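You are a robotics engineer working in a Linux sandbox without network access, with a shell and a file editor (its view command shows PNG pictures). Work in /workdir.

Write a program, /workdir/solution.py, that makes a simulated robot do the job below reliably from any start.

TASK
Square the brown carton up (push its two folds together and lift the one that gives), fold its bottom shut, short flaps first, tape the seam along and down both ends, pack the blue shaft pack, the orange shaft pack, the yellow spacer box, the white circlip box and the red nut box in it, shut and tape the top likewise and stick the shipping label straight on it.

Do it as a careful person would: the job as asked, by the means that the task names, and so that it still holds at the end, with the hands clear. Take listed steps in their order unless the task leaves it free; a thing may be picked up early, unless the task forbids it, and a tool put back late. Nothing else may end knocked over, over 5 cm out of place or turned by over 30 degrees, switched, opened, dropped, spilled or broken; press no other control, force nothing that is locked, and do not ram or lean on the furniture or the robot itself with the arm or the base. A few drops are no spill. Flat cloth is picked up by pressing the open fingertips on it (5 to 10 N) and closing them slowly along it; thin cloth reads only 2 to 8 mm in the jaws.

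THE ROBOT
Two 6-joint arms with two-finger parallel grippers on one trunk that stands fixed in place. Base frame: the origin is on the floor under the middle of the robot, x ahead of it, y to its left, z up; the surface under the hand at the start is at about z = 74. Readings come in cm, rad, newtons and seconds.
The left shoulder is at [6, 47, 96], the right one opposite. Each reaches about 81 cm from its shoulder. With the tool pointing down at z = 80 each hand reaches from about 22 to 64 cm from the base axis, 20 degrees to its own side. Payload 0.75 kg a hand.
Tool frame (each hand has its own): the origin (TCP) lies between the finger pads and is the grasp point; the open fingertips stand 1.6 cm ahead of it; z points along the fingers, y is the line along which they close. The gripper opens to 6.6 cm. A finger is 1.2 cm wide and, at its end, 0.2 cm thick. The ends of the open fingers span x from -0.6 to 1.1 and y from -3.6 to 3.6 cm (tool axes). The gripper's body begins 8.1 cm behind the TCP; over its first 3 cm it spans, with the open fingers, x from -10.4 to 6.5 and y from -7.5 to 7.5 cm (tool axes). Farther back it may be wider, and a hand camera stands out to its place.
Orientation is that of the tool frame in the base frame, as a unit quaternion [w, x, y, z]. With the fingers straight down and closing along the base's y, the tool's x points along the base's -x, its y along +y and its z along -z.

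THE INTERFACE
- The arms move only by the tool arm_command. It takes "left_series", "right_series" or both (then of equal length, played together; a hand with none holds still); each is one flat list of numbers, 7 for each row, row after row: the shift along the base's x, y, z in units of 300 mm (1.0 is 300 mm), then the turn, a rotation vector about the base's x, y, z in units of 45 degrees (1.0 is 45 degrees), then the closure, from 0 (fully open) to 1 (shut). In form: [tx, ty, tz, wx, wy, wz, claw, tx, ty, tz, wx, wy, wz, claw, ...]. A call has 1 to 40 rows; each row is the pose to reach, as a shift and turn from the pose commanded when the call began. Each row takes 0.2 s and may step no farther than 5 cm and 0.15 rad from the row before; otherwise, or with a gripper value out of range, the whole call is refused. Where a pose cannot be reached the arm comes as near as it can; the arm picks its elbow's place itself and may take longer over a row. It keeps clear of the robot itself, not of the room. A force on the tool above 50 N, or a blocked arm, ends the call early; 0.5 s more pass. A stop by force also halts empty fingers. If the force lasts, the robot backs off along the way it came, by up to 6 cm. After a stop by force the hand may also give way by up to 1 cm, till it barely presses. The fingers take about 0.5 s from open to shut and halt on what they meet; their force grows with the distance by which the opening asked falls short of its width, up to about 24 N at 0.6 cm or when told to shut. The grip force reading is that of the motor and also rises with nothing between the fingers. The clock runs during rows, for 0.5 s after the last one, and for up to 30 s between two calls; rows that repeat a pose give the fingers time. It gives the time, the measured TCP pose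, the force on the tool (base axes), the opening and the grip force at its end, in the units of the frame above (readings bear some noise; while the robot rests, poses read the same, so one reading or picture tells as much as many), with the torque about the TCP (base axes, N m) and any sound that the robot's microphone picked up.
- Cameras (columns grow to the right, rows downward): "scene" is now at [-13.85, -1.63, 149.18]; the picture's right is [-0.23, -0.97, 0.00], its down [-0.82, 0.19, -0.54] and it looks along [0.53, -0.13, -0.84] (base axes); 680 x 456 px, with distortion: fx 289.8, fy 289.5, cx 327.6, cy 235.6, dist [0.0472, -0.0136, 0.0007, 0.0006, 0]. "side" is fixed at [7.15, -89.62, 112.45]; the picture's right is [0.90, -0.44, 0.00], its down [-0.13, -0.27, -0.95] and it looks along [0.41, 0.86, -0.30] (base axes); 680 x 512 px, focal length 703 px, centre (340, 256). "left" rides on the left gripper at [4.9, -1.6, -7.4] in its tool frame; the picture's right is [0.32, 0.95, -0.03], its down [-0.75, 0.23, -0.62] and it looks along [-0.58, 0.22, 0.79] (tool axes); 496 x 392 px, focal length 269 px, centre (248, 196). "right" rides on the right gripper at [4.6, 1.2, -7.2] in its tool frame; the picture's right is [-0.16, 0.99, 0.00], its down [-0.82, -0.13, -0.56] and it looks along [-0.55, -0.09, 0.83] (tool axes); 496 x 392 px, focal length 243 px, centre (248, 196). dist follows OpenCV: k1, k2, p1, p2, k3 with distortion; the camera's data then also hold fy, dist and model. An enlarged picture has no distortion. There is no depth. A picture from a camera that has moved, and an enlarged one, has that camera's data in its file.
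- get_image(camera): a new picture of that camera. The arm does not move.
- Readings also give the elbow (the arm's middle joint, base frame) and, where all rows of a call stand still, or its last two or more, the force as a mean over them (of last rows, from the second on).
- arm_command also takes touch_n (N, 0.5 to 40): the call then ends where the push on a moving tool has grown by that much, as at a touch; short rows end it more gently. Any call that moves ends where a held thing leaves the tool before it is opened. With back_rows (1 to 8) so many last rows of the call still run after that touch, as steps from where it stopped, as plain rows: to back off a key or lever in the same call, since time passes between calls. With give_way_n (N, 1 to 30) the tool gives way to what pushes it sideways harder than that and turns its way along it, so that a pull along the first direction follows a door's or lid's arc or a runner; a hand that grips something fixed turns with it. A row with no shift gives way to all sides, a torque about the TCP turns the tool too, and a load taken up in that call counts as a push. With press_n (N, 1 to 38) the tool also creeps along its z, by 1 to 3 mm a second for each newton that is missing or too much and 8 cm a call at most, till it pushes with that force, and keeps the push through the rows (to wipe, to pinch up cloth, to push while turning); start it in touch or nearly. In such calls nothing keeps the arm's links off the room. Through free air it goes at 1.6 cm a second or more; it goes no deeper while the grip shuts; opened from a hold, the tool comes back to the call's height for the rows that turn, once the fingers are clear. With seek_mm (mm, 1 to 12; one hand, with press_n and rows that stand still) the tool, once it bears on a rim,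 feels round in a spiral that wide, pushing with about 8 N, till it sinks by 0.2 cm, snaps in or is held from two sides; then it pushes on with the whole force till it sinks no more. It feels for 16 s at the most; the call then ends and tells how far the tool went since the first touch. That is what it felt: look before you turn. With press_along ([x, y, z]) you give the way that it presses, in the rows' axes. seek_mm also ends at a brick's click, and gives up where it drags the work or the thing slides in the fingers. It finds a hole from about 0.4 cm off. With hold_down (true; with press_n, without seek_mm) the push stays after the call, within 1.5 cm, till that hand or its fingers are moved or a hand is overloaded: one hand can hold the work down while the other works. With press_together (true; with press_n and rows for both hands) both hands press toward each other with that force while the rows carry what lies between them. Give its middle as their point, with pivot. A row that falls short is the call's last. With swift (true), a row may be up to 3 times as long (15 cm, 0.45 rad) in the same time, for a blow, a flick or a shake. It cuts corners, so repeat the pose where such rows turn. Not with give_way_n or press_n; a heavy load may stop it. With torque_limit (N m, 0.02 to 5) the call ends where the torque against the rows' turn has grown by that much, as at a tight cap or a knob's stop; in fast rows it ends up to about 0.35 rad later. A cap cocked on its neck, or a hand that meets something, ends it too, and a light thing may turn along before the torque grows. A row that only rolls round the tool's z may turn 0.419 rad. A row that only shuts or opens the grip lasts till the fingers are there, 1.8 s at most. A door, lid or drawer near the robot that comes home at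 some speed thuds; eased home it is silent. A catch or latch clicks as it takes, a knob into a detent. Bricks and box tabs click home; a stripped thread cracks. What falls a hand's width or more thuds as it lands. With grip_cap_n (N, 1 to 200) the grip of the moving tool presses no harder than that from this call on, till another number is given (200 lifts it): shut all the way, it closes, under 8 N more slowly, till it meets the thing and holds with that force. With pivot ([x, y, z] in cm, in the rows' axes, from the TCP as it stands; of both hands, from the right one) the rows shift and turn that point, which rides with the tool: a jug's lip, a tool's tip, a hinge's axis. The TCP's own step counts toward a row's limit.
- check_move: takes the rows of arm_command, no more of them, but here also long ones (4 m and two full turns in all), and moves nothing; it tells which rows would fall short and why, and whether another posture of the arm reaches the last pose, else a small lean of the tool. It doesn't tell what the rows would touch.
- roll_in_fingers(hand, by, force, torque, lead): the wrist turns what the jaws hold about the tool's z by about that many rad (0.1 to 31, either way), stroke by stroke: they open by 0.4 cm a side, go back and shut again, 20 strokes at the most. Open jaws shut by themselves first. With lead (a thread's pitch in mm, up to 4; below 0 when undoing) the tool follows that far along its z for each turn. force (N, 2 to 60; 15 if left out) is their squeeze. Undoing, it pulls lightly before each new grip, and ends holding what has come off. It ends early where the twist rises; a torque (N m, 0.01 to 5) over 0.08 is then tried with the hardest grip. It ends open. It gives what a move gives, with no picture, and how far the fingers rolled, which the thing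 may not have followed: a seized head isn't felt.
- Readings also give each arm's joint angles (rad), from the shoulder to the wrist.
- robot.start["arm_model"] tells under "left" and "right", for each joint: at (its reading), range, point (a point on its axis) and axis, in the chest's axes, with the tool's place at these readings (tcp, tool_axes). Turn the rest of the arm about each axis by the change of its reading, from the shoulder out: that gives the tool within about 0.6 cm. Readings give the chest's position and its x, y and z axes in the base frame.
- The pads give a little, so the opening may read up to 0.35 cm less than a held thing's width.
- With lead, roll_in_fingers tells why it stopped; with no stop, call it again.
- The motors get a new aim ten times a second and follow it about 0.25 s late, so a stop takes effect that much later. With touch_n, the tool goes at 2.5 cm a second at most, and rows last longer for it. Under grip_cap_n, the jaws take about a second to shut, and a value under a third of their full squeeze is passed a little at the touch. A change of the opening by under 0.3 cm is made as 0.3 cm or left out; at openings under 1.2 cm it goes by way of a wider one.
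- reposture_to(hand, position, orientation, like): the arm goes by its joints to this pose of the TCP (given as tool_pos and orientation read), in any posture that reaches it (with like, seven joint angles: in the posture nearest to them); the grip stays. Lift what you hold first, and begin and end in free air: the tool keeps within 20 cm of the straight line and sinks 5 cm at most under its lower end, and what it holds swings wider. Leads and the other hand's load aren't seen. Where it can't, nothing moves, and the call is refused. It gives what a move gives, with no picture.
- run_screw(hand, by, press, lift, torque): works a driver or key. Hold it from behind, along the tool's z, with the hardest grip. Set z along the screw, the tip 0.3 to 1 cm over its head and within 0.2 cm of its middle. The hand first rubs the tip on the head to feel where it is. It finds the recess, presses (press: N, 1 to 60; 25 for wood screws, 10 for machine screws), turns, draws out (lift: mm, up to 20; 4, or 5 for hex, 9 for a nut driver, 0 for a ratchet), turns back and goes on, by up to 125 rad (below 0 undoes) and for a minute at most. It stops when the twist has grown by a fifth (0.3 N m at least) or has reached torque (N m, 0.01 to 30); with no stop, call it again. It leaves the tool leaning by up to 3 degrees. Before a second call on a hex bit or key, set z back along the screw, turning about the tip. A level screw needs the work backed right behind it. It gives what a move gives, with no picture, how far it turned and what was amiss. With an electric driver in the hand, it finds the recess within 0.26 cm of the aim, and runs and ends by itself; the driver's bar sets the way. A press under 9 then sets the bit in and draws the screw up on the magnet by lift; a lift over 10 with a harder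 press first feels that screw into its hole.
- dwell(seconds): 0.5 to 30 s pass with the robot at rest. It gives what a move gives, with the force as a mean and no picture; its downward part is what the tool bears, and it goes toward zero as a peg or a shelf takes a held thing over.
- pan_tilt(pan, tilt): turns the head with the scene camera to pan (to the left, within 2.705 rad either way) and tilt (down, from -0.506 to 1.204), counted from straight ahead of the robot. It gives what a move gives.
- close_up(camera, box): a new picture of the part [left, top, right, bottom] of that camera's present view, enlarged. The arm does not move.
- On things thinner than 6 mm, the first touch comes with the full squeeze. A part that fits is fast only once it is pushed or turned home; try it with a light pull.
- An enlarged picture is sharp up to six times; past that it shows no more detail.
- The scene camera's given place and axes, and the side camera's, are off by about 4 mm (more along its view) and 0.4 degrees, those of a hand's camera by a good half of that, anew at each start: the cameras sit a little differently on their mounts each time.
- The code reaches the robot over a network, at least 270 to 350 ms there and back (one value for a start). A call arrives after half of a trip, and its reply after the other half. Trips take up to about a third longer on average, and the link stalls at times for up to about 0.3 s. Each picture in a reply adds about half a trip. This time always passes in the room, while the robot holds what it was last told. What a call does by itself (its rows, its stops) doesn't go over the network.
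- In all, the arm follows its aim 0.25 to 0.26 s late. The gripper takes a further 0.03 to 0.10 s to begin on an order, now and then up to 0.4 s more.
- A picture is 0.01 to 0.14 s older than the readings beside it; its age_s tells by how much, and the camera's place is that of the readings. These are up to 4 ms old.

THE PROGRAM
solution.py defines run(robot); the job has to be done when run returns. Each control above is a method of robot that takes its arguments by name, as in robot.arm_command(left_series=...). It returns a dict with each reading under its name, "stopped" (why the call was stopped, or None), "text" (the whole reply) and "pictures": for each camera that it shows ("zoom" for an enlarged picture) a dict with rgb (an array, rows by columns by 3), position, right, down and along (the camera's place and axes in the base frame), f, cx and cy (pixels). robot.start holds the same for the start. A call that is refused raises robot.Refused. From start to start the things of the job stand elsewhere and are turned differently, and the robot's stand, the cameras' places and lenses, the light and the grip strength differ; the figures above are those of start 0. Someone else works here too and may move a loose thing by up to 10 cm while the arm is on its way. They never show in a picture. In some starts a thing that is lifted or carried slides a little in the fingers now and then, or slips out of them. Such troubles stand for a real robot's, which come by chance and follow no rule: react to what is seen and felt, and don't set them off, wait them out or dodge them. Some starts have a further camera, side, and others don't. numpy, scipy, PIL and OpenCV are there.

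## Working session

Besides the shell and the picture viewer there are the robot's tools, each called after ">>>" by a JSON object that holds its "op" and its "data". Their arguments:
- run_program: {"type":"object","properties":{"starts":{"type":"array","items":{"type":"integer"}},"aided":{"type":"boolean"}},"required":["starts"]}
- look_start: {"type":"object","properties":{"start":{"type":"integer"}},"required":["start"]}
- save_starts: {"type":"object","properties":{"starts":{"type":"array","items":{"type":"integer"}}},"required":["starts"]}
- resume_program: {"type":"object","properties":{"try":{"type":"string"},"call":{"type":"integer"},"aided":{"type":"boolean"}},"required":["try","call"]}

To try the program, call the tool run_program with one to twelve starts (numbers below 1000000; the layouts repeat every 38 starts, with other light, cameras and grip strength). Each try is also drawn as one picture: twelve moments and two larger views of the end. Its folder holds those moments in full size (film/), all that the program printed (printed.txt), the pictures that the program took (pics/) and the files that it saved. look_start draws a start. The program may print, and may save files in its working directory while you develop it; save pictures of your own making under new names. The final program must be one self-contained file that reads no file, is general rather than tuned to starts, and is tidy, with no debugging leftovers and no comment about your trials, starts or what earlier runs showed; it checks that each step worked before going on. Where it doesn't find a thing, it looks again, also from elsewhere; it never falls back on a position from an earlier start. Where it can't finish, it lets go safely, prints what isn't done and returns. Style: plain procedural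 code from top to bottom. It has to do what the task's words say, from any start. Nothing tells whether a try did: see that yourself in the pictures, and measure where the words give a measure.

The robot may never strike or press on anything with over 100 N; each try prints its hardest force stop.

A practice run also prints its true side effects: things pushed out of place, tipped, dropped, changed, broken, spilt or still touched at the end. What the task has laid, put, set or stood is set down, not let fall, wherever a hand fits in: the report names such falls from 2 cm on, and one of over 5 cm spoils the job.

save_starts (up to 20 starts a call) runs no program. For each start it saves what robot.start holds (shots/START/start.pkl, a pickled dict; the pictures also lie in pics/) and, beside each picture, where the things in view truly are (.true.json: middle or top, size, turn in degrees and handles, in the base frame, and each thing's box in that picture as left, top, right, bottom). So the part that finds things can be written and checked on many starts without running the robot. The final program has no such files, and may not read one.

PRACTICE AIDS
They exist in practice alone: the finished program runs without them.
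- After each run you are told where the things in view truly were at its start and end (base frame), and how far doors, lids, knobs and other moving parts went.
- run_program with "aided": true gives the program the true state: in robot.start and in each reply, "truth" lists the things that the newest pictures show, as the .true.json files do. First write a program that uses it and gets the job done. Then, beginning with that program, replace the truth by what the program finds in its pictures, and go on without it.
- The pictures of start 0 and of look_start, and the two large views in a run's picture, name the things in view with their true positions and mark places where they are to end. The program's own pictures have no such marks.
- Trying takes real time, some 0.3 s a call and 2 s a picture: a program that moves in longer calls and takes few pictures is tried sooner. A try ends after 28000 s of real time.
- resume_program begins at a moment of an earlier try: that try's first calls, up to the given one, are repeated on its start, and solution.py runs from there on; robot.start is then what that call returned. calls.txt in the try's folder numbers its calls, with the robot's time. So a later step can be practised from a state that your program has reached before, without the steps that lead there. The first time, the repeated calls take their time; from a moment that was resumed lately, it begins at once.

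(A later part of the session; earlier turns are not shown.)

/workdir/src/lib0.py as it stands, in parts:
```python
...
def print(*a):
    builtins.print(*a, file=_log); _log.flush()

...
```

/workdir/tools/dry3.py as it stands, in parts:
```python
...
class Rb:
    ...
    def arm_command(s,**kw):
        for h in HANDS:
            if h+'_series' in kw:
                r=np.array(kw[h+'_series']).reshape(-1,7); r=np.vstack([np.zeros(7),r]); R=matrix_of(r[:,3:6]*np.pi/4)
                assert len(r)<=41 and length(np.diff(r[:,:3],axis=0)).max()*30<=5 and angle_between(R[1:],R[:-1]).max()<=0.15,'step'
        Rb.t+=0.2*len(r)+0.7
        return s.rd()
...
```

```bash
cd /workdir && cat prog/n_run.py prog/dev.py; cat exp/go.py exp/one.py exp/x.py; cat tools/build.py
```

```text
# ------------------------------------------------------------------ the job

def back_away(hand):
    """Draws a hand back from what it is near, as far as that goes on a straight line."""
    with contextlib.suppress(Trouble):
        for _ in range(4):
            if clearance(hand, arms[hand]["joints"][None], arms[hand]["opening"])[0] < 2.5:
                withdraw(hand, 5)


def free_hand(hand):
    """Puts back what a hand still holds, lets go of the rest and parks the arm."""
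    name = arms[hand]["holds"]
    if name and gripped(hand, name) and carried_frame(hand)[0][2] > things[name][0][2] + 1:
        back_away(hand)
        put_down(hand, things[name])
    else:
        if name:
            note_place(name, lying_under(name, carried_frame(hand)))
        release(hand, min(float(reading(hand, "width")) + 2.5, FULL_OPENING))
    back_away(hand)
    park(hand)


def free_hands():
    """Brings both hands clear after a step has gone wrong."""
    for action in [lambda: exert(left=0 * Z, right=0 * Z)] + [functools.partial(free_hand, hand) for hand in HANDS[::-1] * 2]:
        try:
            action()
        except Trouble as trouble:
            note("RECOVERY", str(trouble))  # dev
            print(f"While clearing the hands: {trouble}.")


def run(robot):
    wake_up(robot)
    steps = [("finding the things", survey),
             ("making room", make_room),
             ("squaring the carton up", square_up),
             ("standing it on its top", stand_up),
             ("laying the tape gun ready", lambda: slide_gun([GUN_SLANT])),
             ("bringing the carton to the taping place", lambda: carry_by_flaps(world["taping place"])),
             ("shutting and taping its bottom", seal),
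             ("bringing it to the packing place", lambda: carry_by_ends(world["packing place"])),
             ("turning it over", lambda: carry_by_ends(world["packing place"], 1)),
             ("spreading its flaps", splay_flaps),
             *[(f"packing the {name}", functools.partial(pack, name)) for name in PACKS + BOXES],
             ("bringing it back to the taping place", lambda: carry_by_flaps(world["taping place"])),
             ("shutting and taping its top", seal),
             ("putting the tape gun back", put_gun_back),
             ("sticking the label on", stick_label)]
    failures = 0
    steps = dev_steps(steps)  # dev
    while steps and failures < 8:
        try:
            steps[0][1]()
            steps, failures = steps[1:], 0
            DEV["left"] = len(steps); ckpt(steps[0][0] if steps else "DONE")  # dev
        except Trouble as trouble:
            dev_trouble(trouble)  # dev
            print(f"Trouble in {steps[0][0]}: {trouble}.")
            failures += 1
            free_hands()
    if steps:
        print("Not done: " + ", ".join(title for title, _ in steps) + ".")


# ---- dev only
import pickle, base64, json, builtins, time, traceback, zlib
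np.set_printoptions(precision=2, suppress=True, linewidth=220)
DEV = {'n': 0, 'truth': {}, 'clock': 0}
_log = open('log.txt', 'w'); _jl = open('joints.txt', 'w')
def _f(a):
    if isinstance(a, (float, np.floating)): return f'{a:.2f}'
    if isinstance(a, dict): return '{' + ' '.join(f'{k}:{_f(v)}' for k, v in a.items()) + '}'
    if isinstance(a, (list, tuple)): return '(' + ' '.join(_f(v) for v in a) + ')'
    return str(a)
def note(*a): builtins.print(DEV['n'], *map(_f, a), file=_log, flush=True)
def dev_reply(control, r):
    DEV['n'] += 1; DEV['clock'] = r.get('clock', DEV['clock'])
    link['sounds'] = link.get('sounds', '') + ' '.join(re.findall(r'heard.*', r['text']))
    for t in r.get('truth') or []: DEV['truth'][t['name']] = dict(t, n=DEV['n'])
    if control not in ('get_image', 'close_up', 'pan_tilt'):
        extra = [l[:170] for l in r['text'].split('\n') if l and not l.startswith(('clock', 'left_', 'right_', 'chest', 'head', 'left joints', 'right joints', 'stops so far'))]
        if extra: note('!', extra)
def dev_moved(hand, row, stop, options):
    builtins.print(json.dumps([DEV['n'], hand, list(row), list(joints_now(hand)), list(reading(hand, 'wrist_force')), bool(stop), bool(arms[hand]['exact']), bool(arms[hand]['holds'])]), file=_jl, flush=True)
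    if np.abs(joints_now(hand) - row[6:12]).max() > 0.3 and not stop: note('OFF POSTURE', hand, joints_now(hand), row[6:12])
def dev_unreachable(hand, cut):
    o = postures_for(hand, cut[0], cut[1]); m = joint_margin(o); k = m.max(1).argmin()
    note('UNREACHABLE', hand, 'now', arms[hand]['joints'], 'worst', k, len(o), cut[0][k], o[k, 0], o[k, 1], 'first', o[0, 0], 'last', o[-1, 0])
def dev_state(): return dict(arms=arms, world=world, solids=solids, things=things, DEV=DEV, link={k: v for k, v in link.items() if k != 'robot'})
def ckpt(name=''):
    pickle.dump(dev_state(), open(f"state_{DEV['n']}.pkl", 'wb')); note('CKPT', name, 't', DEV['clock'], 'cpu', time.process_time())
def dev_resume(robot):
    s = pickle.loads(zlib.decompress(base64.b64decode(STATE)))
    for k, v in s.items(): globals()[k].update(v)
    link['robot'] = robot
    for h in HANDS:
        if 'weight' not in arms[h]: let_go_of_load(h)
        if 'aim' not in arms[h]: arms[h]['aim'] = arms[h]['joints'] - joint_lag(h, arms[h]['joints'], arms[h]['way'])
    world.setdefault('packed', {}); world.setdefault('weights', dict(LIKELY_WEIGHTS)); world.setdefault('corner angle', 2.0)
    if 'mat' not in world: note_table(np.array([42.1, -8.5, world['table']]), turn(Z, -94.6))
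    globals()['wake_up'] = lambda robot: None
    if not things:
        old = dict(solids); solids.clear()
        for n, b in old.items():
            if n != 'feeder': note_place(n, b)
def dev_view(tag, view, **more):
    v = dict(view); v['rgb'] = cv2.imencode('.png', view['rgb'])[1]
    pickle.dump(dict(tag=tag, view={k: x for k, x in v.items() if k == 'rgb' or np.size(x) < 50}, **dev_state(), **more), open(f"view_{DEV['n']:04d}_{tag}.pkl", 'wb'))
def show(tag='', hands=HANDS):
    for h in hands:
        p, R = pose_now(h); pc, Rc, _ = pose_sent(h)
        note(tag, h[0], 'p', p, 'dp', p - pc, 'dR', np.degrees(vector_of(R @ Rc.T)).round(1), 'F', reading(h, 'wrist_force'), 'w', reading(h, 'width'))
def angles(tag=''):
    T = DEV['truth']; c = T.get('brown carton')
    if c: note(tag, 'carton', c['centre'], c['yaw'], c['tilt'], '' if c['n'] == DEV['n'] else '(old)', {k[13:].replace(' flap', '').replace('bottom', 'B').replace('top', 'T').replace(' ', ''): str(t['now']) for k, t in sorted(T.items()) if 'now' in t and t['n'] == DEV['n'] and min(abs(t['now']), abs(t['now'] - 90)) > 1.5})
def dev_main(robot, job):
    try:
        if STATE: dev_resume(robot)
        for t in robot.start.get('truth') or []: DEV['truth'][t['name']] = dict(t, n=DEV['n'])
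        job(robot)
    except Exception as e:
        note('CRASH', type(e).__name__, str(e)[:250], [f'{f.name}:{f.lineno}' for f in traceback.extract_tb(e.__traceback__)][1:])
        if 'Rb' in str(type(robot)): raise
    ckpt('end')
def dev_spotted(name, view, fit):
    t = DEV['truth'].get(name.replace('white ship', 'ship')); m, ax, half = things[name]; e = ''
    if t and t['n'] == DEV['n']:
        c = np.array(t['centre']) + (8 * heading(t['yaw']) + 0.3 * Z if name == CARTON else 0); d = m - c
        e = ('err', d - DEV.get('gauge', 0), round((yaw_of(ax[:, 0]) - t['yaw'] + 45) % 90 - 45, 1))
        if name == CARTON and world['table felt'] and 'gauge' not in DEV: DEV['gauge'] = d
    if world['table felt']: note('spotted', name, view['camera'], fit[0], fit[1], m, round(yaw_of(ax[:, 0]), 1), *e)
def dev_gun(tag):
    look_closely(corners_of(*things[CARTON]), 25); g = DEV['truth'].get(GUN); snd = (link['sounds'].count('rip'), 'snap' * link['sounds'].count('snap'))
    M, B, _ = things[CARTON]; p, R = pose_now('right'); pc, Rc, _ = pose_sent('right'); w = arms['right']['working point']; c = DEV['truth'][CARTON]
    c = np.array(c['centre']) + DEV['gauge'] + 8.2 * heading(c['yaw'] + 90); r = ''
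    if g and g['n'] == DEV['n']:
        C = np.array(g['centre']); d = unit(np.array(g['handles'][0]) - C); m, ax = carried_frame('right')
        z = unit(ax[:, 2] - d * (ax[:, 2] @ d)); a = -turn(z, -10.4) @ d; r = (C + 14.5 * a - 5.15 * np.cross(z, a) + DEV['gauge'] - M) @ B
    note(tag, 'true', r, 'model', (p + R @ w - M) @ B, 'sent', (pc + Rc @ w - M) @ B, 'w', reading('right', 'width'), 'carton', (c - M) @ B, *snd)
def dev_off(name, block):
    t = DEV['truth'].get(name.replace('white ship', 'ship'))
    return ('off', (block[0] - t['centre'] - DEV['gauge']) @ block[1]) if t and t['n'] == DEV['n'] else ''
def dev_inside(hand):
    dev_view('inside', look(hand)); M, B, _ = things[CARTON]
    note('inside', [(n.split()[0], (t['centre'] + DEV['gauge'] - M) @ B, t['yaw'], t.get('tilt')) for n in PACKS + BOXES + ('shipping label',) for t in [DEV['truth'].get(n)] if t and t['n'] == DEV['n'] and length(t['centre'] - M) < 16])
def dev_steps(steps): return steps[len(steps) - DEV.get('left', len(steps)):]
def dev_trouble(e):
    note('TROUBLE', str(e)[:250], [f'{f.name}:{f.lineno}' for f in traceback.extract_tb(e.__traceback__)][1:]); ckpt('trouble')
    DEV['troubles'] = DEV.get('troubles', 0) + 1
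    if 'Rb' in str(type(link['robot'])) or DEV['troubles'] > DEV.get('allow', 7): raise e
    dev_view('trouble', look_closely(np.array([45, 0, 78]), 32))
def dev_label(tag):
    p = pose_now('left')[0] if tag != 'stuck' else things[CARTON][0]
    dev_view('label', look_closely(p, 14)); t = DEV['truth'].get('shipping label'); M, B, _ = things[CARTON]
    if t and t['n'] == DEV['n']: note('label', tag, (t['centre'] + DEV['gauge'] - M) @ B, t['yaw'], t['tilt'], t['foot_top_z'] - M[2], 'carton', yaw_of(B[:, 0]))
def job(robot):
    DEV['allow']=DEV.get('troubles',0)+6
    whole(robot)
def job(robot):
    DEV['allow']=DEV.get('troubles',0)+1
    global dev_steps
    old=dev_steps
    def dev_steps(steps):
        s=old(steps); return s[:1]+[(t,lambda: 1/0) for t,_ in s[1:]]
    whole(robot)
def job(robot):
    DEV['allow']=DEV.get('troubles',0)+3
    free_hands(); whole(robot)
# build.py final | build.py [exp.py|-] [run call]
import sys,base64,glob,zlib,re
src='\n\n'.join(open(f).read() for f in sorted(glob.glob('/workdir/prog/[a-z]_*.py')))
a=sys.argv[1:]
if a[:1]==['final']:
    open('/workdir/solution.py','w').write(''.join(l for l in src.splitlines(True) if not l.rstrip().endswith('# dev'))); sys.exit()
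st=''
if len(a)>2: st=base64.b64encode(zlib.compress(open(sorted(glob.glob(f'/workdir/runs/{a[1]}*/state_{a[2]}.pkl'),key=len)[0],'rb').read())).decode()
job='job=whole=run\n'+(open(a[0]).read() if a and a[0]!='-' else '')
open('/workdir/solution.py','w').write(src+open('/workdir/prog/dev.py').read()+f'\nSTATE={st!r}\n'+job+'\ndef run(robot): dev_main(robot, job)\n')
```

```bash
cd /workdir && ls runs | grep -E '^12[4-9]' ; for s in 170 172 177 178 180; do echo == $s; cat runs/126_start$s*/printed.txt | cut -c1-220 | head -12; done; sed -n 205,235p runs/126_start170*/calls.txt | cut -c1-160
```

```text
124_start116
124_start117
124_start118
124_start119
124_start121
124_start122
124_start123
124_start124
124_start125
124_start127
124_start129
124_start133
125_start118
126_start153
126_start166
126_start169
126_start170
126_start172
126_start173
126_start174
126_start175
126_start177
126_start178
126_start179
126_start180
== 170
Trouble in shutting and taping its bottom: stopped in row 10 (right hand): the arm was blocked; the commanded pose is now the measured one.
Trouble in shutting and taping its bottom: the carton is not as expected.
Trouble in shutting and taping its bottom: the carton is not as expected.
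Trouble in shutting and taping its bottom: the carton is not as expected.
Trouble in shutting and taping its bottom: the carton is not as expected.
Trouble in shutting and taping its bottom: the carton is not as expected.
Trouble in shutting and taping its bottom: the carton is not as expected.
Trouble in shutting and taping its bottom: the carton is not as expected.
Not done: shutting and taping its bottom, bringing it to the packing place, turning it over, spreading its flaps, packing the blue shaft pack, packing the orange shaft pack, packing the yellow spacer box, packing the whi
== 172
Trouble in shutting and taping its bottom: stopped in row 10 (right hand): the arm was blocked; the commanded pose is now the measured one.
Trouble in shutting and taping its bottom: the carton is not as expected.
== 177
Trouble in shutting and taping its bottom: stopped in row 10 (right hand): the arm was blocked; the commanded pose is now the measured one.
Trouble in shutting and taping its bottom: the carton is not as expected.
Trouble in shutting and taping its bottom: the carton is not as expected.
Trouble in shutting and taping its bottom: the carton is not as expected.
Trouble in shutting and taping its bottom: the carton is not as expected.
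Trouble in shutting and taping its bottom: the carton is not as expected.
Trouble in shutting and taping its bottom: the carton is not as expected.
Trouble in shutting and taping its bottom: the carton is not as expected.
Not done: shutting and taping its bottom, bringing it to the packing place, turning it over, spreading its flaps, packing the blue shaft pack, packing the orange shaft pack, packing the yellow spacer box, packing the whi
== 178
Trouble in making room: stopped in row 6 (left hand): the held thing left the tool; the commanded pose is now the measured one.
Trouble in shutting and taping its bottom: stopped in row 10 (right hand): the arm was blocked; the commanded pose is now the measured one.
Trouble in shutting and taping its bottom: the carton is not as expected.
Trouble in shutting and taping its bottom: the carton is not as expected.
Trouble in shutting and taping its bottom: the carton is not as expected.
Trouble in shutting and taping its bottom: the carton is not as expected.
Trouble in shutting and taping its bottom: the carton is not as expected.
Trouble in shutting and taping its bottom: the carton is not as expected.
Trouble in shutting and taping its bottom: the carton is not as expected.
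Not done: shutting and taping its bottom, bringing it to the packing place, turning it over, spreading its flaps, packing the blue shaft pack, packing the orange shaft pack, packing the yellow spacer box, packing the whi
== 180
Trouble in shutting and taping its bottom: stopped in row 10 (right hand): the force on the tool passed its limit at 50 N (the readings are from after the stop); the commanded pose is now the measured one.
205 450.6 s arm_command
206 450.9 s close_up
207 451.8 s close_up
208 460.0 s arm_command
209 464.5 s arm_command
210 464.9 s close_up
211 474.1 s arm_command
212 476.3 s arm_command
213 479.4 s arm_command
214 483.8 s arm_command
215 486.7 s arm_command
216 487.0 s close_up
217 491.5 s arm_command
218 493.4 s arm_command
219 498.2 s arm_command
220 501.8 s arm_command
221 502.8 s arm_command
222 503.2 s close_up
223 506.1 s arm_command
224 509.0 s arm_command
225 510.2 s arm_command
226 512.1 s arm_command
227 513.4 s arm_command
228 515.1 s arm_command
229 517.4 s arm_command
230 520.1 s arm_command
231 521.4 s arm_command
232 522.5 s reposture_to
233 528.3 s arm_command
234 529.6 s arm_command
235 531.4 s arm_command
```

```bash
cd /workdir && cat prog/g_carry.py; sed -n 1,140p prog/f_square.py
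```

```text
# ------------------------------------------------------------------ carrying the carton

def standing_frame(x, y, yaw):
    """Middle and axes of the standing carton: on its open flaps or, once it is turned over, on its bottom."""
    return np.array([x, y, world["table"] + MAT + (HINGE_HEIGHTS[0] + FLAP if world["lower flaps"] == OPEN else CARTON_HALF[2])]), turn(Z, yaw)


def note_standing(place):
    things[CARTON] = (*standing_frame(*place), CARTON_HALF)
    solids[CARTON] = carton_blocks(*standing_frame(*place), world["upper flaps"], world["lower flaps"])


@contextlib.contextmanager
def carton_imagined(place, upper, lower):
    """For planning ahead, takes the carton to stand at this place with these flaps."""
    present = things[CARTON], solids[CARTON], world["upper flaps"], world["lower flaps"]
    world.update({"upper flaps": upper, "lower flaps": lower})
    note_standing(place)
    yield
    things[CARTON], solids[CARTON], world["upper flaps"], world["lower flaps"] = present


def stands_at(place):
    return shift_between(things[CARTON], (*standing_frame(*place), CARTON_HALF)) < 4


def see_standing(*likely_flaps, spread=12.0, least=0.57):
    """Looks at the standing carton; gives its middle, u and w, and notes the angles of its corner and upper flaps."""
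    middle, axes, _ = things[CARTON]
    numbers = fit_carton(lambda n: carton_blocks(*standing_frame(*n[:3]), np.minimum(n[4:], 92), world["lower flaps"], n[3]),
                         [np.array([*middle[:2], yaw_of(axes[:, 0]), 90, *flaps]) for flaps in likely_flaps or [world["upper flaps"]]],
                         [2, 2, 8, 3 if world["lower flaps"] == OPEN else 0.5] + [spread] * 4, least)
    things[CARTON] = middle, axes, _ = (*standing_frame(*numbers[:3]), CARTON_HALF)
    world["corner angle"], world["upper flaps"] = numbers[3], np.minimum(numbers[4:], 90)
    return middle, axes[:, 0], axes[:, 1]


def see_shut():
    return see_standing(SHUT, spread=0.01, least=0.65)


def come_to_carton(plan, see=see_standing):
    """Takes hands to the start of the routes that plan() gives as {hand: poses}; anew if the carton was moved meanwhile."""
    for _ in range(4):
        routes, (middle, axes, half) = plan(), things[CARTON]
        for hand in routes:
            travel(hand, routes[hand])
        if axes[2, 2] > 0.5:
            see()
        else:
            see_lying(middle - HALF_LENGTH * axes[:, 0], axes[:, 0], [90])
        if shift_between(things[CARTON], (middle, axes, half)) < 0.8:
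            return routes
    raise Trouble("the carton does not keep still")


def along(routes, first, last, **how):
    """Moves the hands along a stretch of {hand: poses}."""
    move(**how, **{hand: poses[first:last] for hand, poses in routes.items()})


def on_short_flap(hand, middle, axes, pitch, splay, back=0.0, opening=0.0):
    """The pose in which a hand pinches the upper short flap on its side, clear of the far flap."""
    flap = turn(Y, -SIDE[hand] * splay)
    fingers = flap @ turn(X, -pitch) @ tool(-Z, x=-Y)
    tip = [-SIDE[hand] * END, np.interp(pitch, [0, 25, 37, 49], [0, 3, 1.8, 0]), HINGE_HEIGHTS[1]] + 4.9 * flap[:, 2]
    return middle + axes @ (tip + back * fingers[:, 2] / fingers[2, 2]), axes @ fingers, opening


def carrying_route(hand, carton, goal, pitch, splay):
    """Poses that come at a short flap, lift the carton, stand it at the goal and leave it."""
    (middle, axes), lift = carton[:2], 0.5 if world["packed"] else 1.5
    start, tilt = np.array([*middle[:2], yaw_of(axes[:, 0])]), 90 * (axes[2, 2] < 0.5)
    frames = [(middle + lift * Z, axes)]
    for t in np.linspace(0.1, 1, 10):
        place, level = standing_frame(*(start + t * (goal - start)))
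        c, s = cos_sin(tilt * (1 - t))
        tipped, half = level @ turn(X, tilt * (1 - t)), [*CARTON_HALF[:2], HINGE_HEIGHTS[0] + FLAP]
        off_platform = max(PLATFORM_FRONT + 1.5 - corners_of(place, tipped, half)[:, 0].min(), 0)
        frames.append((place + off_platform * X + (lift + half[1] * s + half[2] * (c - 1)) * Z, tipped))
    return ([on_short_flap(hand, middle, axes, pitch, splay, back, 5.8) for back in (4.6, 0)]
            + [on_short_flap(hand, *frame, pitch, splay) for frame in frames + [standing_frame(*goal)]]
            + [on_short_flap(hand, *standing_frame(*goal), angle, splay, back, 4.5) for angle, back in ((pitch, 0), (min(pitch, -10), 5.5))])


def flap_grips():
    """Pitches and splays to pinch a short flap at, the easiest first."""
    best_pitch = 25 if things[CARTON][1][2, 2] < 0.5 else -5
    return sorted(itertools.product(range(-29, 50, 6), (10, 16, 4)), key=lambda grip: abs(grip[0] - best_pitch) + 3 * abs(grip[1] - 10))


def reaches_flap(hand, carton):
    """Whether a hand could do its part in standing up a carton that lies with this middle and these axes."""
    return most_room(hand, flap_grips(), functools.partial(carrying_route, hand, carton, world["packing place"]), AT_WORK, -1)[0] > -9


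def carry_by_flaps(goal):
    """Takes the lying or standing carton by its short flaps and stands it at the goal (x, y, yaw)."""
    def route_of(hand):
        route = functools.partial(carrying_route, hand, things[CARTON], goal)
        return route(*roomiest(hand, flap_grips(), route, AT_WORK))

    routes = come_to_carton(lambda: {hand: route_of(hand) for hand in HANDS})
    along(routes, 1, 2)
    set_jaws(0, HANDS)
    show("pinch")  # dev
    if min(reading(hand, "width") for hand in HANDS) < 0.12:
        along({hand: poses[1::-1] for hand, poses in routes.items()}, 0, None)
        raise Trouble("a flap is not in the jaws")
    along(routes, 2, 3, step=0.4, push=dict.fromkeys(HANDS, 1.4 * len(world["packed"]) * Z))
    along(routes, 3, -3, step=1.5, swing=5)
    show("carried"); look("scene"); angles()  # dev
    along(routes, -3, -2, step=0.4, push=dict.fromkeys(HANDS, 0 * Z))
    along(routes, -2, -1, hold=2)
    along(routes, -1, None)
    note_standing(goal)
    see_standing()


def swing_end_nearer(hand):
    """Turns one end of the lying carton toward the robot by its flap. This is pinched low, or the fingers would catch the flap above."""
    def swung(angle):
        (middle, axes, _), swing = things[CARTON], turn(Z, SIDE[hand] * angle)
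        return middle + 5 * SIDE[hand] * (axes - swing @ axes)[:, 0] - 2.5 * Z, swing @ axes

    def route(pitch):
        return [on_short_flap(hand, *swung(angle), pitch, 0, back, opening) for angle, back, opening
                in ((0, 4.6, 5.8), (0, 0, 5.8), (7, 0, 0), (14, 0, 0), (14, 0, 4.5), (14, 4.6, 4.5))]

    routes = come_to_carton(lambda: {hand: route(*roomiest(hand, zip((25, 31, 19, 37, 43, 49)), route, AT_WORK))})
    along(routes, 1, 2)
    set_jaws(0, [hand])
    along(routes, 2, 4, step=0.6, swing=3)
    set_jaws(4.5, [hand])
    look("scene"); angles("swung")  # dev
    along(routes, 5, None)
    middle, axes = swung(14)
    see_lying(middle - HALF_LENGTH * axes[:, 0], axes[:, 0], [90])


def stand_up():
    """Stands the lying carton on its top. If a hand does not reach its flap, the other one first turns the carton toward it."""
    for hand in HANDS * 3:
        if not reaches_flap(hand, things[CARTON]):
            note("SWING", OTHER[hand])  # dev
            swing_end_nearer(OTHER[hand])
    carry_by_flaps(world["packing place"])
# ------------------------------------------------------------------ squaring the carton

END = HALF_LENGTH + BOARD / 2                                  # from the carton's middle to its end walls
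CARTON_HALF = np.array([HALF_LENGTH + BOARD, HALF_WIDTH + BOARD, HINGE_HEIGHTS[0] + BOARD / 2])
AT_WORK = (CARTON, *HANDS)                                     # what hands that work on the carton may come near
PAST_UPRIGHT = 101.0                                           # from this corner angle on, a push from above leans the carton over
ROOMY_FOLD = np.array([41.0, 8.0, 0.0])                        # with its left fold here, the flat carton suits both arms


def fit_carton(blocks, guesses, spread, least=0.57):
    """Fits blocks(numbers) to a new picture of the carton, and searches for it if need be. The numbers begin with x, y and yaw."""
    def shape(numbers):
        return as_parts(blocks(numbers))

    def fitted(border, groups):
        view = look_closely(np.vstack([part for group in groups for part in shape(group[0])]), border)
        fit = max((best_fit(view, "brown", hidden_part(view), shape, group, spread, 0.35) for group in groups), key=lambda fit: fit[1] * fit[2])
        dev_view("carton", view, parts=shape(fit[0]), guesses=guesses); note("carton fit", *fit); angles()  # dev
        return fit[0], fit[1] * (fit[2] > 0.3)

    numbers, agreement = fitted(5, [[guess] for guess in guesses])
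    if agreement < 0.7:
        steps = (0, 3.5, -3.5, 7, -7, 10.5, -10.5)
        shifts = np.pad(list(itertools.product(steps, steps, (0, 15, -15))), ((0, 0), (0, len(spread) - 3)))
        numbers, agreement = fitted(5, [[fitted(15, [guess + shifts for guess in guesses])[0]], [numbers]])
    if agreement < least:
        raise Trouble("the carton is not as expected")
    solids[CARTON] = blocks(numbers)
    return numbers


def lying_frame(x, y, yaw, corner_angle, tilt=0.0):
    """Middle and axes of the carton while it lies on a long wall with its left fold at x, y."""
    axes = turn(Z, yaw) @ turn(Y, -tilt) @ turn(X, 90)
    return [x, y, world["table"] + MAT + BOARD] + axes @ (HALF_LENGTH * X + HALF_WIDTH * heading(corner_angle)), axes


def see_lying(fold, u, likely_angles, tilts=(0,)):
    """Gives the lying carton's left fold, its u and the angle at that fold."""
    x, y, yaw, angle, _ = fit_carton(lambda n: carton_blocks(*lying_frame(*n), OPEN, OPEN, n[3]),
                                     [np.array([*fold[:2], yaw_of(u), angle, tilt]) for tilt in tilts for angle in likely_angles],
                                     [2, 2, 8, 15, 0.3 + max(tilts)])
    things[CARTON], world["corner angle"] = (*lying_frame(x, y, yaw, angle), CARTON_HALF), angle
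    return np.array([x, y, fold[2]]), heading(yaw), angle


def behind_left_fold(fold, u, up, slant, swivel):
    """The pose in which the left fingertips stand on the mat as a stop for the left fold."""
    toward = turn(Z, swivel) @ u
    return fold - 0.7 * u + (up - 0.5) * Z, tool(lean(toward, slant), x=-Z), 0


def leaving_left_fold(fold, u):
    return [behind_left_fold(fold - way * u, u, up, PAST_UPRIGHT - 44, 0) for way, up in ((2, 1.3), (3.5, 3), (6, 9))]


def right_fold(fold, u, angle):
    c, s = cos_sin(angle)
    return fold + 2 * (HALF_LENGTH + HALF_WIDTH * c) * u + 2 * HALF_WIDTH * s * Z


def against_right_fold(fold, u, angle, up, slant):
    """The pose in which both right fingertips push on the right fold."""
    risen = cos_sin(angle)[1]
    return right_fold(fold, u, angle) + (0.1 + 0.5 * risen) * u + (up - 0.5 * risen) * Z, tool(lean(-u, slant), x=u), 3.3


def astride_right_fold(fold, u, angle, up=0.0, swivel=50.0):
    """The pose with one right fingertip on the upper wall and the other behind the right wall."""
    fingers = turn(Z, -swivel) @ turn(u, -18) @ tool(lean(-u, 33), x=u)
    behind = right_fold(fold, u, angle) + np.interp(angle, [78, 90, 135], [0.4, 0.7, 2.4]) * u + (up - 1.5) * Z
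    return behind + FULL_OPENING / 2 * fingers[:, 1], fingers, FULL_OPENING


def raising_routes(fold, u, angle, slide, left_slant, swivel, right_slant):
    """{hand: poses} that open the carton to just past upright. Meanwhile it slides to the right, so that the left hand has room to lean back."""
    routes = {hand: [] for hand in HANDS}
    for t in np.linspace(0, 1, 14):
        rising, share = angle + t * (PAST_UPRIGHT - angle), min(1.5 * t, 1)
        place, up = fold + share * slide * u, np.interp(t, [0, 0.15, 1], [0, 0.7, 1.3])
        routes["left"].append(behind_left_fold(place - 0.4 * t * u, u, up, max(left_slant, rising - 44), (1 - share) * swivel))
        routes["right"].append(against_right_fold(place, u, rising, -0.15, right_slant) if rising < 54 else
                               astride_right_fold(place, u, rising, np.interp(rising, [80, 95], [0.7, 0]), np.interp(rising, [58, 78], [0, 50])))
    return routes


def squaring_plan(fold, u, angle):
    """The least room that the hands will have, and (slide, left slant, left swivel, right slant)."""
    turns = sorted(itertools.product((20, 16, 25, 30, 36), (0, 20, -20, 40)), key=lambda pair: abs(pair[0] - 20) + abs(pair[1]) / 2)
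    ignore = (*AT_WORK, "table")
    left_room, turned = most_room("left", [(max(slant, angle - 44), swivel) for slant, swivel in turns], lambda *turned: [
        behind_left_fold(fold + way * u, u, up, *turned) for way, up in ((-2, 6), (-1, 0), (1, 0))], ignore)
    right_room, (slant,) = most_room("right", [(33,), (29,), (38,), (25,)], lambda slant: [
        against_right_fold(fold + 1.5 * u, u, angle, up, slant) for up in (6, 0)], ignore)
    swept = np.array([fold + way * u + up * Z + side * np.cross(Z, u) for side in range(-13, 14, 2)
                      for way, up in [(-out, out) for out in range(12)] + [(way, 0) for way in range(16, 29, 2)]])
    rooms = {}
    for slide in range(0, 13, 2):
        routes, place = raising_routes(fold, u, angle, slide, *turned, slant), fold + slide * u
        routes["left"] += leaving_left_fold(place, u)
        routes["right"] += [astride_right_fold(place, u, *row) for row in ((135,), (84, 5))]
        rooms[slide] = min(gap_to(swept + slide * u, all_but(CARTON)).min(), *(room_along(hand, routes[hand][3:], ignore) for hand in HANDS))
        if rooms[slide] > 1.5:
            break
    slide = max(rooms, key=rooms.get)
    afterward = np.inf if reaches_flap("right", lying_frame(*(fold + (slide + 2) * u)[:2], yaw_of(u), 90)) else 0
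    note("roomiest", left_room, turned, right_room, slant, rooms[slide], slide, afterward)  # dev
    return min(left_room, right_room, rooms[slide], afterward), (slide, *turned, slant)


def dragging_route(hand, places, slant, way, side, roll):
    """Poses that set a hand's pads on the flat carton, take it through the places (left fold, axes) and leave it."""
    fold, axes = places[0]
    away = unit((fold + axes @ [way, side, 0] - shoulder(hand)) * FLAT) @ axes
    fingers = tool(lean(away, slant), x=-away) @ turn(Z, roll)
    return [in_frame(place, [way, side, up], fingers, 4.0) for place, up in [(places[0], 7), *((place, 0.6) for place in places), (places[-1], 7)]]


def drag_to_roomier_place(fold, u, angle, room):
    """Slides the carton under the pads of both hands to where it is easier to open. Tells whether there was such a place."""
    rim = np.array([[way, side, 0] for way in np.linspace(0, 43, 23) for side in np.linspace(-13, 13, 14)])
    needed = min(gap_to(fold + rim @ turn(Z, yaw_of(u)).T, all_but(CARTON)).min() - 0.2, 1.0)
    for share, shift in itertools.product((0.3, 0.5, 0.7, 1.0), (0 * X, -3 * X, 3 * X, -5 * Y, 5 * Y)):
        places = [(fold + t * (share * (ROOMY_FOLD - fold) * FLAT + shift), turn(Z, yaw_of(u) - t * share * (90 + yaw_of(u))))
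                  for t in np.linspace(0, 1, 7)]
        if (min(gap_to(place + rim @ axes.T, all_but(CARTON)).min() for place, axes in places) >= needed
                and squaring_plan(places[-1][0], places[-1][1][:, 0], angle)[0] > max(room + 0.5, 0.3)):
            break
    else:
        return False
    spots = {"left": itertools.product((17, 22, 30), (3,), (-5, -10, 0, 5), (0, 40, -40)),
             "right": itertools.product((17,), (21, 26, 33), (9, 5, 0), (0, 40, -40))}
    routes = {hand: dragging_route(hand, places, *roomiest(hand, spots[hand], functools.partial(dragging_route, hand, places), (*AT_WORK, "table")))
              for hand in HANDS}
    for hand in HANDS:
        travel(hand, routes[hand])
    if length(see_lying(fold, u, [angle])[0] - fold) < 1:
        along(routes, 1, 2, step=0.8)
        short = {hand: max(held_up_by(hand) - 0.1, 0) for hand in HANDS}
        note("drag", short, [reading(hand, "wrist_force") for hand in HANDS])  # dev
```

```bash
cd /workdir && cat > solution.py <<'EOF'
def run(robot):
    print(robot.start["text"][:1500])
    for cam in ("scene", "right", "left"):
        r = robot.get_image(camera=cam)
        if cam == "scene":
            for t in r.get("truth") or []:
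                if "carton" in t["name"]: print({k: t[k] for k in t if k in ("name", "centre", "yaw", "tilt", "now", "size")})
    robot.close_up(camera="scene", box=[230, 130, 430, 290])
EOF
python3 - <<'EOF'
from PIL import Image
import glob
ims=[]
for r,n in (('170','260'),('177','342')):
    f=glob.glob(f'/workdir/runs/126_start{r}*/pics/{n}_zoom.png')[0]; ims.append(Image.open(f).convert('RGB')); print(ims[-1].size)
W=sum(i.width for i in ims); H=max(i.height for i in ims)
o=Image.new('RGB',(W,H)); x=0
for i in ims: o.paste(i,(x,0)); x+=i.width
o.save('/workdir/v/a.png')
EOF
cat runs/126_start170*/pics/260_zoom.json | head -c 600
```

```text
(680, 455)
(680, 455)
{"position": [-12.93, -1.2, 150.29], "right": [-0.1491, -0.9888, -0.0002], "down": [-0.7426, 0.1121, -0.6603], "along": [0.6529, -0.0983, -0.751], "f": 815.8, "cx": 272.5, "cy": 192.4, "age_s": 0.116}
```

View /workdir/v/a.png

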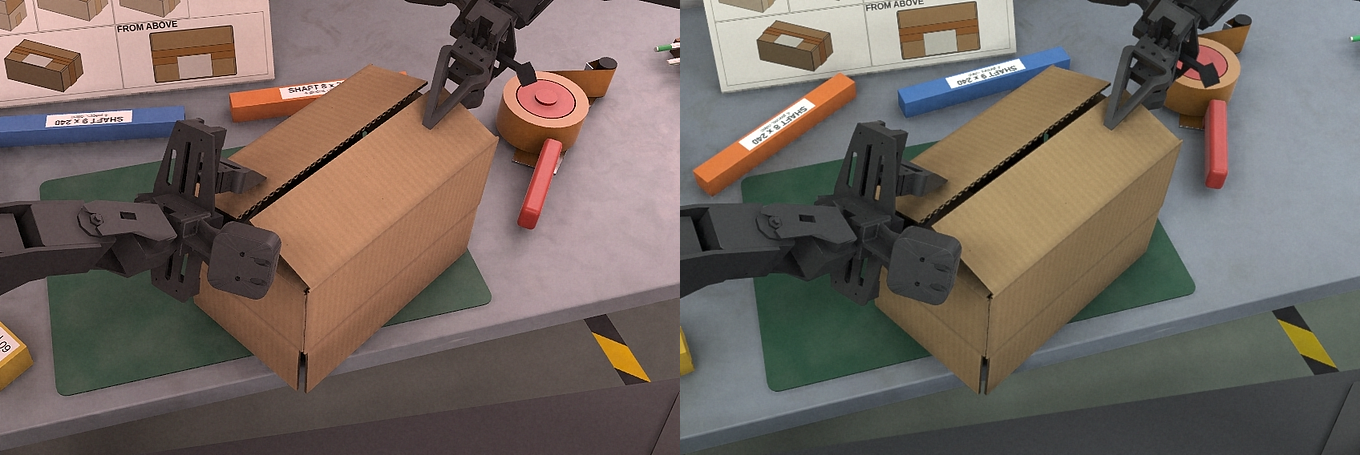

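>>> {"op": "resume_program", "data": {"try": "126_start170", "call": 224, "aided": true}}

```text
start 170: the program ran to its end; ended at 511 s after 4 calls; force stops 0; side effects: ct carton left bottom is still touched; ct carton back bottom is still touched; ct carton right bottom is still touched; ct carton front bottom is still touched; picture: runs/127_start170/film.png
truly, at the start (base frame, cm): brown carton middle [45.3, -2.2, 75.3], turned -93.0 degrees; blue shaft pack middle [66.9, 10.7, 76.3], turned 87.0 degrees; brown carton inside top [40.9, -1.9, 83.5], turned -93.0 degrees; orange shaft pack middle [68.2, -20.2, 76.3], turned -88.0 degrees; yellow spacer box middle [34.3, 21.1, 76.7], turned 40.0 degrees; white circlip box middle [42.2, 34.2, 76.7], turned -139.0 degrees; red nut box middle [51.0, 41.7, 76.7], turned -150.0 degrees; shipping label middle [54.0, 30.7, 82.4], turned -102.0 degrees; label feeder middle [56.6, 30.2, 78.7], turned -102.0 degrees; brown carton front bottom flap middle [36.2, -1.7, 75.3], turned to 0.0 degrees (shut 90.0, open 0.0); brown carton left bottom flap middle [36.9, 3.8, 76.0], turned to 0.0 degrees (shut 90.0, open 0.0); brown carton back bottom flap middle [35.3, -17.6, 76.2], turned to 0.0 degrees (shut 90.0, open 0.0); brown carton left wall middle [45.6, 3.3, 76.0], turned to 2.0 degrees (shut 90.0, open 0.0); brown carton back wall middle [44.4, -18.1, 76.2], turned to 178.0 degrees (shut 90.0, open 0.0); brown carton front top flap middle [54.4, -2.7, 75.3], turned to 0.0 degrees (shut 90.0, open 0.0); brown carton left top flap middle [54.3, 2.9, 76.0], turned to 0.0 degrees (shut 90.0, open 0.0)
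truly, at the end (base frame, cm): brown carton middle [34.1, -21.7, 88.3], turned -51.0 degrees; blue shaft pack middle [66.9, 10.7, 76.3], turned 87.0 degrees; brown carton inside top [40.5, -16.6, 92.7], turned -51.0 degrees; orange shaft pack middle [68.2, -20.2, 76.3], turned -88.0 degrees; yellow spacer box middle [34.3, 21.1, 76.7], turned 40.0 degrees; white circlip box middle [42.2, 34.2, 76.7], turned -139.0 degrees; red nut box middle [51.0, 41.7, 76.7], turned -150.0 degrees; shipping label middle [54.0, 30.7, 82.4], turned -102.0 degrees; brown carton left bottom flap middle [34.3, -8.7, 92.7], turned to 93.3 degrees (shut 90.0, open 0.0); brown carton right bottom flap middle [46.2, -23.9, 92.9], turned to 90.0 degrees (shut 90.0, open 0.0); brown carton left wall middle [31.7, -5.7, 88.3], turned to 92.3 degrees (shut 90.0, open 0.0); brown carton front bottom flap middle [36.2, -20.0, 96.4], turned to 40.8 degrees (shut 90.0, open 0.0); brown carton back bottom flap middle [43.4, -13.3, 94.5], turned to 72.7 degrees (shut 90.0, open 0.0); brown carton right wall middle [48.9, -26.9, 88.3], turned to 92.3 degrees (shut 90.0, open 0.0); brown carton back wall middle [46.4, -10.9, 88.3], turned to 87.7 degrees (shut 90.0, open 0.0); brown carton left top flap middle [31.7, -5.7, 79.5], turned to 0.0 degrees (shut 90.0, open 0.0)
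truly, parts that move: brown carton front bottom flap turns from 90 (shut) to 0 (open) degrees: 0 at the start, 0 to 72.8 on the way, 40.8 at the end; brown carton left bottom flap turns from 90 (shut) to 0 (open) degrees: 0 at the start, -14.3 to 103.1 on the way, 93.3 at the end; brown carton back bottom flap turns from 90 (shut) to 0 (open) degrees: 0 at the start, -0.3 to 73 on the way, 72.7 at the end; brown carton left wall turns from 90 (shut) to 0 (open) degrees: 2 at the start, 2 to 135 on the way, 92.3 at the end; brown carton back wall turns from 90 (shut) to 0 (open) degrees: 178 at the start, 45 to 178 on the way, 87.7 at the end; brown carton front top flap turns from 90 (shut) to 0 (open) degrees: 0 at the start, -3.8 to 1.1 on the way, 1.1 at the end; brown carton left top flap turns from 90 (shut) to 0 (open) degrees: 0 at the start, 0 to 0 on the way, 0 at the end; brown carton back top flap turns from 90 (shut) to 0 (open) degrees: 0 at the start, 0 to 8.2 on the way, 3.7 at the end
clock: 509.0
left_tool_pos: [35.84, -6.56, 94.86]
left_orientation: [0.499, 0.779, 0.362, 0.113]
left_wrist_force: [1.7, -1.1, 0.6]
left_wrist_torque: [-0.51, -0.17, -0.24]
left_width: 2.34
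left_finger_force: 9.4
left_joint angles: [1.122, 0.457, 0.0, 1.672, -1.85, 0.192, 0.595]
left_elbow: [14.12, 30.21, 120.3]
right_tool_pos: [43.95, -25.17, 97.05]
right_orientation: [-0.15, -0.35, 0.769, 0.513]
right_wrist_force: [10.6, -0.1, 4.2]
right_wrist_torque: [-0.23, -0.02, 0.42]
right_width: 6.56
right_finger_force: 0.1
right_joint angles: [0.162, 0.632, 0.0, 1.316, 0.93, 1.855, -0.744]
right_elbow: [28.2, -43.41, 116.72]
right joints allow a turn about the tool's z of: [3.665, -2.269]
chest position: [-0.01, -0.02, 96.01]
chest axes: [[1.0, 0.0, 0.0001], [0.0, 1.0, 0.0], [-0.0001, 0.0, 1.0]]
head pan, tilt: [-0.15, 0.85]
stops so far: 1
stopped in row 10 (right hand): the arm was blocked; the commanded pose is now the measured one
{'name': 'brown carton', 'centre': [34.1, -21.7, 88.3], 'size': [27.0, 10.1, 0.4], 'yaw': -51.0, 'tilt': 90}
{'name': 'brown carton inside', 'size': [25.8, 14.8], 'yaw': -51.0}
{'name': 'brown carton left bottom flap', 'centre': [34.3, -8.7, 92.7], 'now': 93.4}
{'name': 'brown carton right bottom flap', 'centre': [46.2, -23.9, 92.9], 'now': 90.1}
{'name': 'brown carton left wall', 'centre': [31.7, -5.7, 88.3], 'now': 92.3}
{'name': 'brown carton front bottom flap', 'centre': [36.2, -20.0, 96.4], 'now': 40.8}
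{'name': 'brown carton back bottom flap', 'centre': [43.4, -13.3, 94.5], 'now': 72.8}
{'name': 'brown carton back wall', 'centre': [46.4, -10.9, 88.3], 'now': 87.7}
{'name': 'brown carton left top flap', 'centre': [31.7, -5.7, 79.5], 'now': 0.0}
{'name': 'brown carton back top flap', 'centre': [46.2, -11.1, 79.1], 'now': 3.7}
```

```bash
cd /workdir && ls runs/127_start170/pics; python3 - <<'EOF'
from PIL import Image
import glob
ims=[Image.open(f).convert('RGB') for f in sorted(glob.glob('/workdir/runs/127_start170/pics/*.png'))][-4:]
o=Image.new('RGB',(1360,912))
for k,i in enumerate(ims): o.paste(i,(680*(k%2),456*(k//2)))
o.save('/workdir/v/a.png')
EOF
```

```text
264_scene.json
264_scene.png
265_right.json
265_right.png
266_left.json
266_left.png
267_zoom.json
267_zoom.png
```

View /workdir/v/a.png

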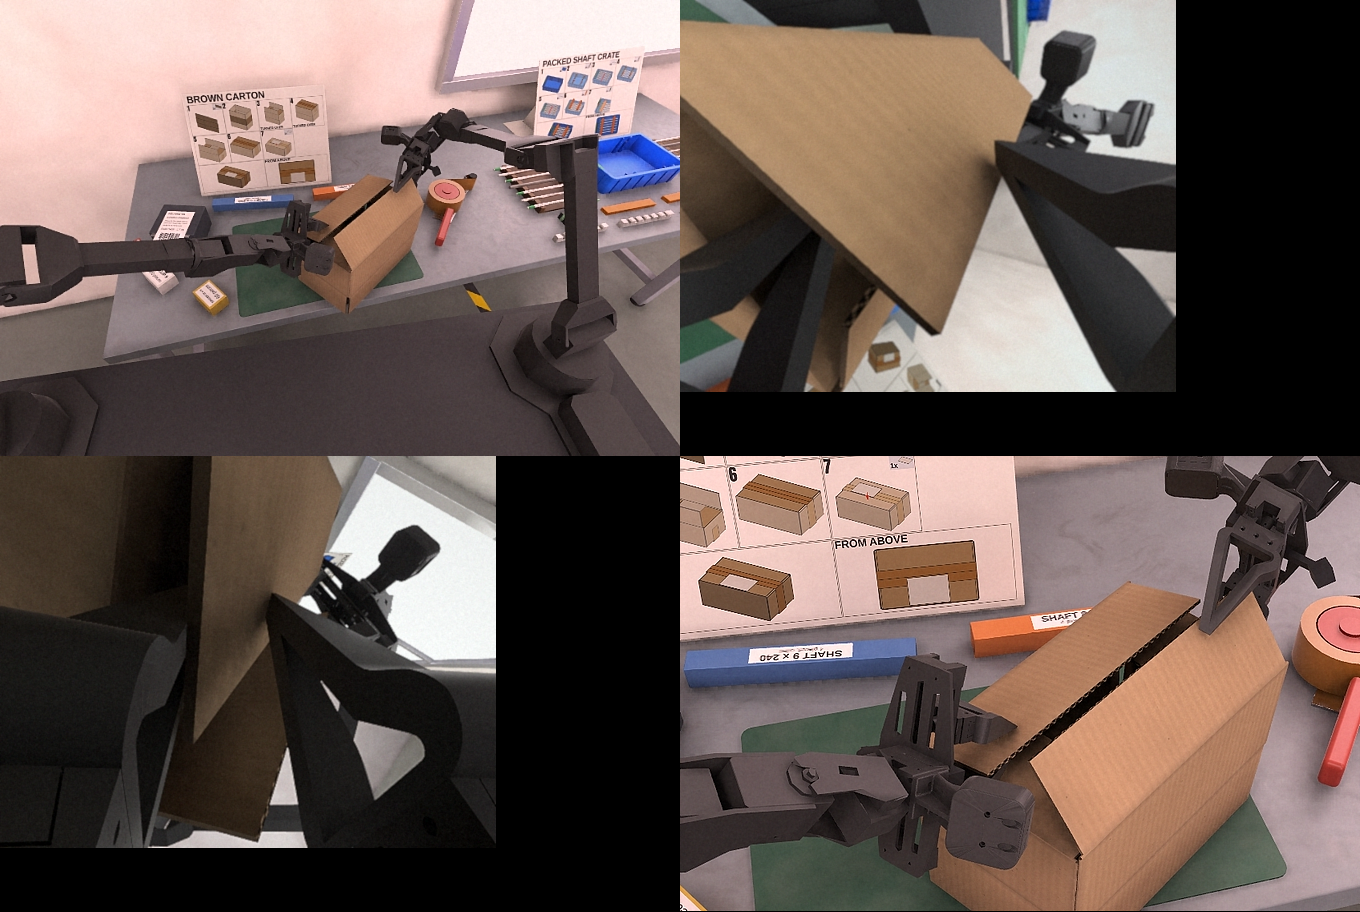

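```bash
cd /workdir && cat > solution.py <<'EOF'
import numpy as np
def sh(r):
    print(r["clock"], r["right_tool_pos"], r["right_joint angles"], r["right_wrist_force"], r["right_wrist_torque"], r["right_width"], 'L', r["left_tool_pos"], r["left_wrist_force"], r["stopped"])
def run(robot):
    sh(robot.start)
    try:
        robot.get_image(camera="side")
    except Exception as e: print(e)
    robot.close_up(camera="scene", box=[350, 100, 500, 210])
    robot.get_image(camera="right")
    u = np.array([0.63, -0.777, 0]); Z = np.array([0, 0, 1.])
    for d in [0.43 * Z] + [0.8 * u] * 5:
        r = robot.arm_command(right_series=[*(d / 30), 0, 0, 0, 0]); sh(r)
        r = robot.close_up(camera="scene", box=[350, 100, 500, 210])
        print([(t["name"][13:], t.get("centre"), t.get("now")) for t in r["truth"] if "carton" in t["name"] and ("bottom" in t["name"] or t["name"] == "brown carton")])
    robot.get_image(camera="right")
EOF
```

```text
(no output)
```

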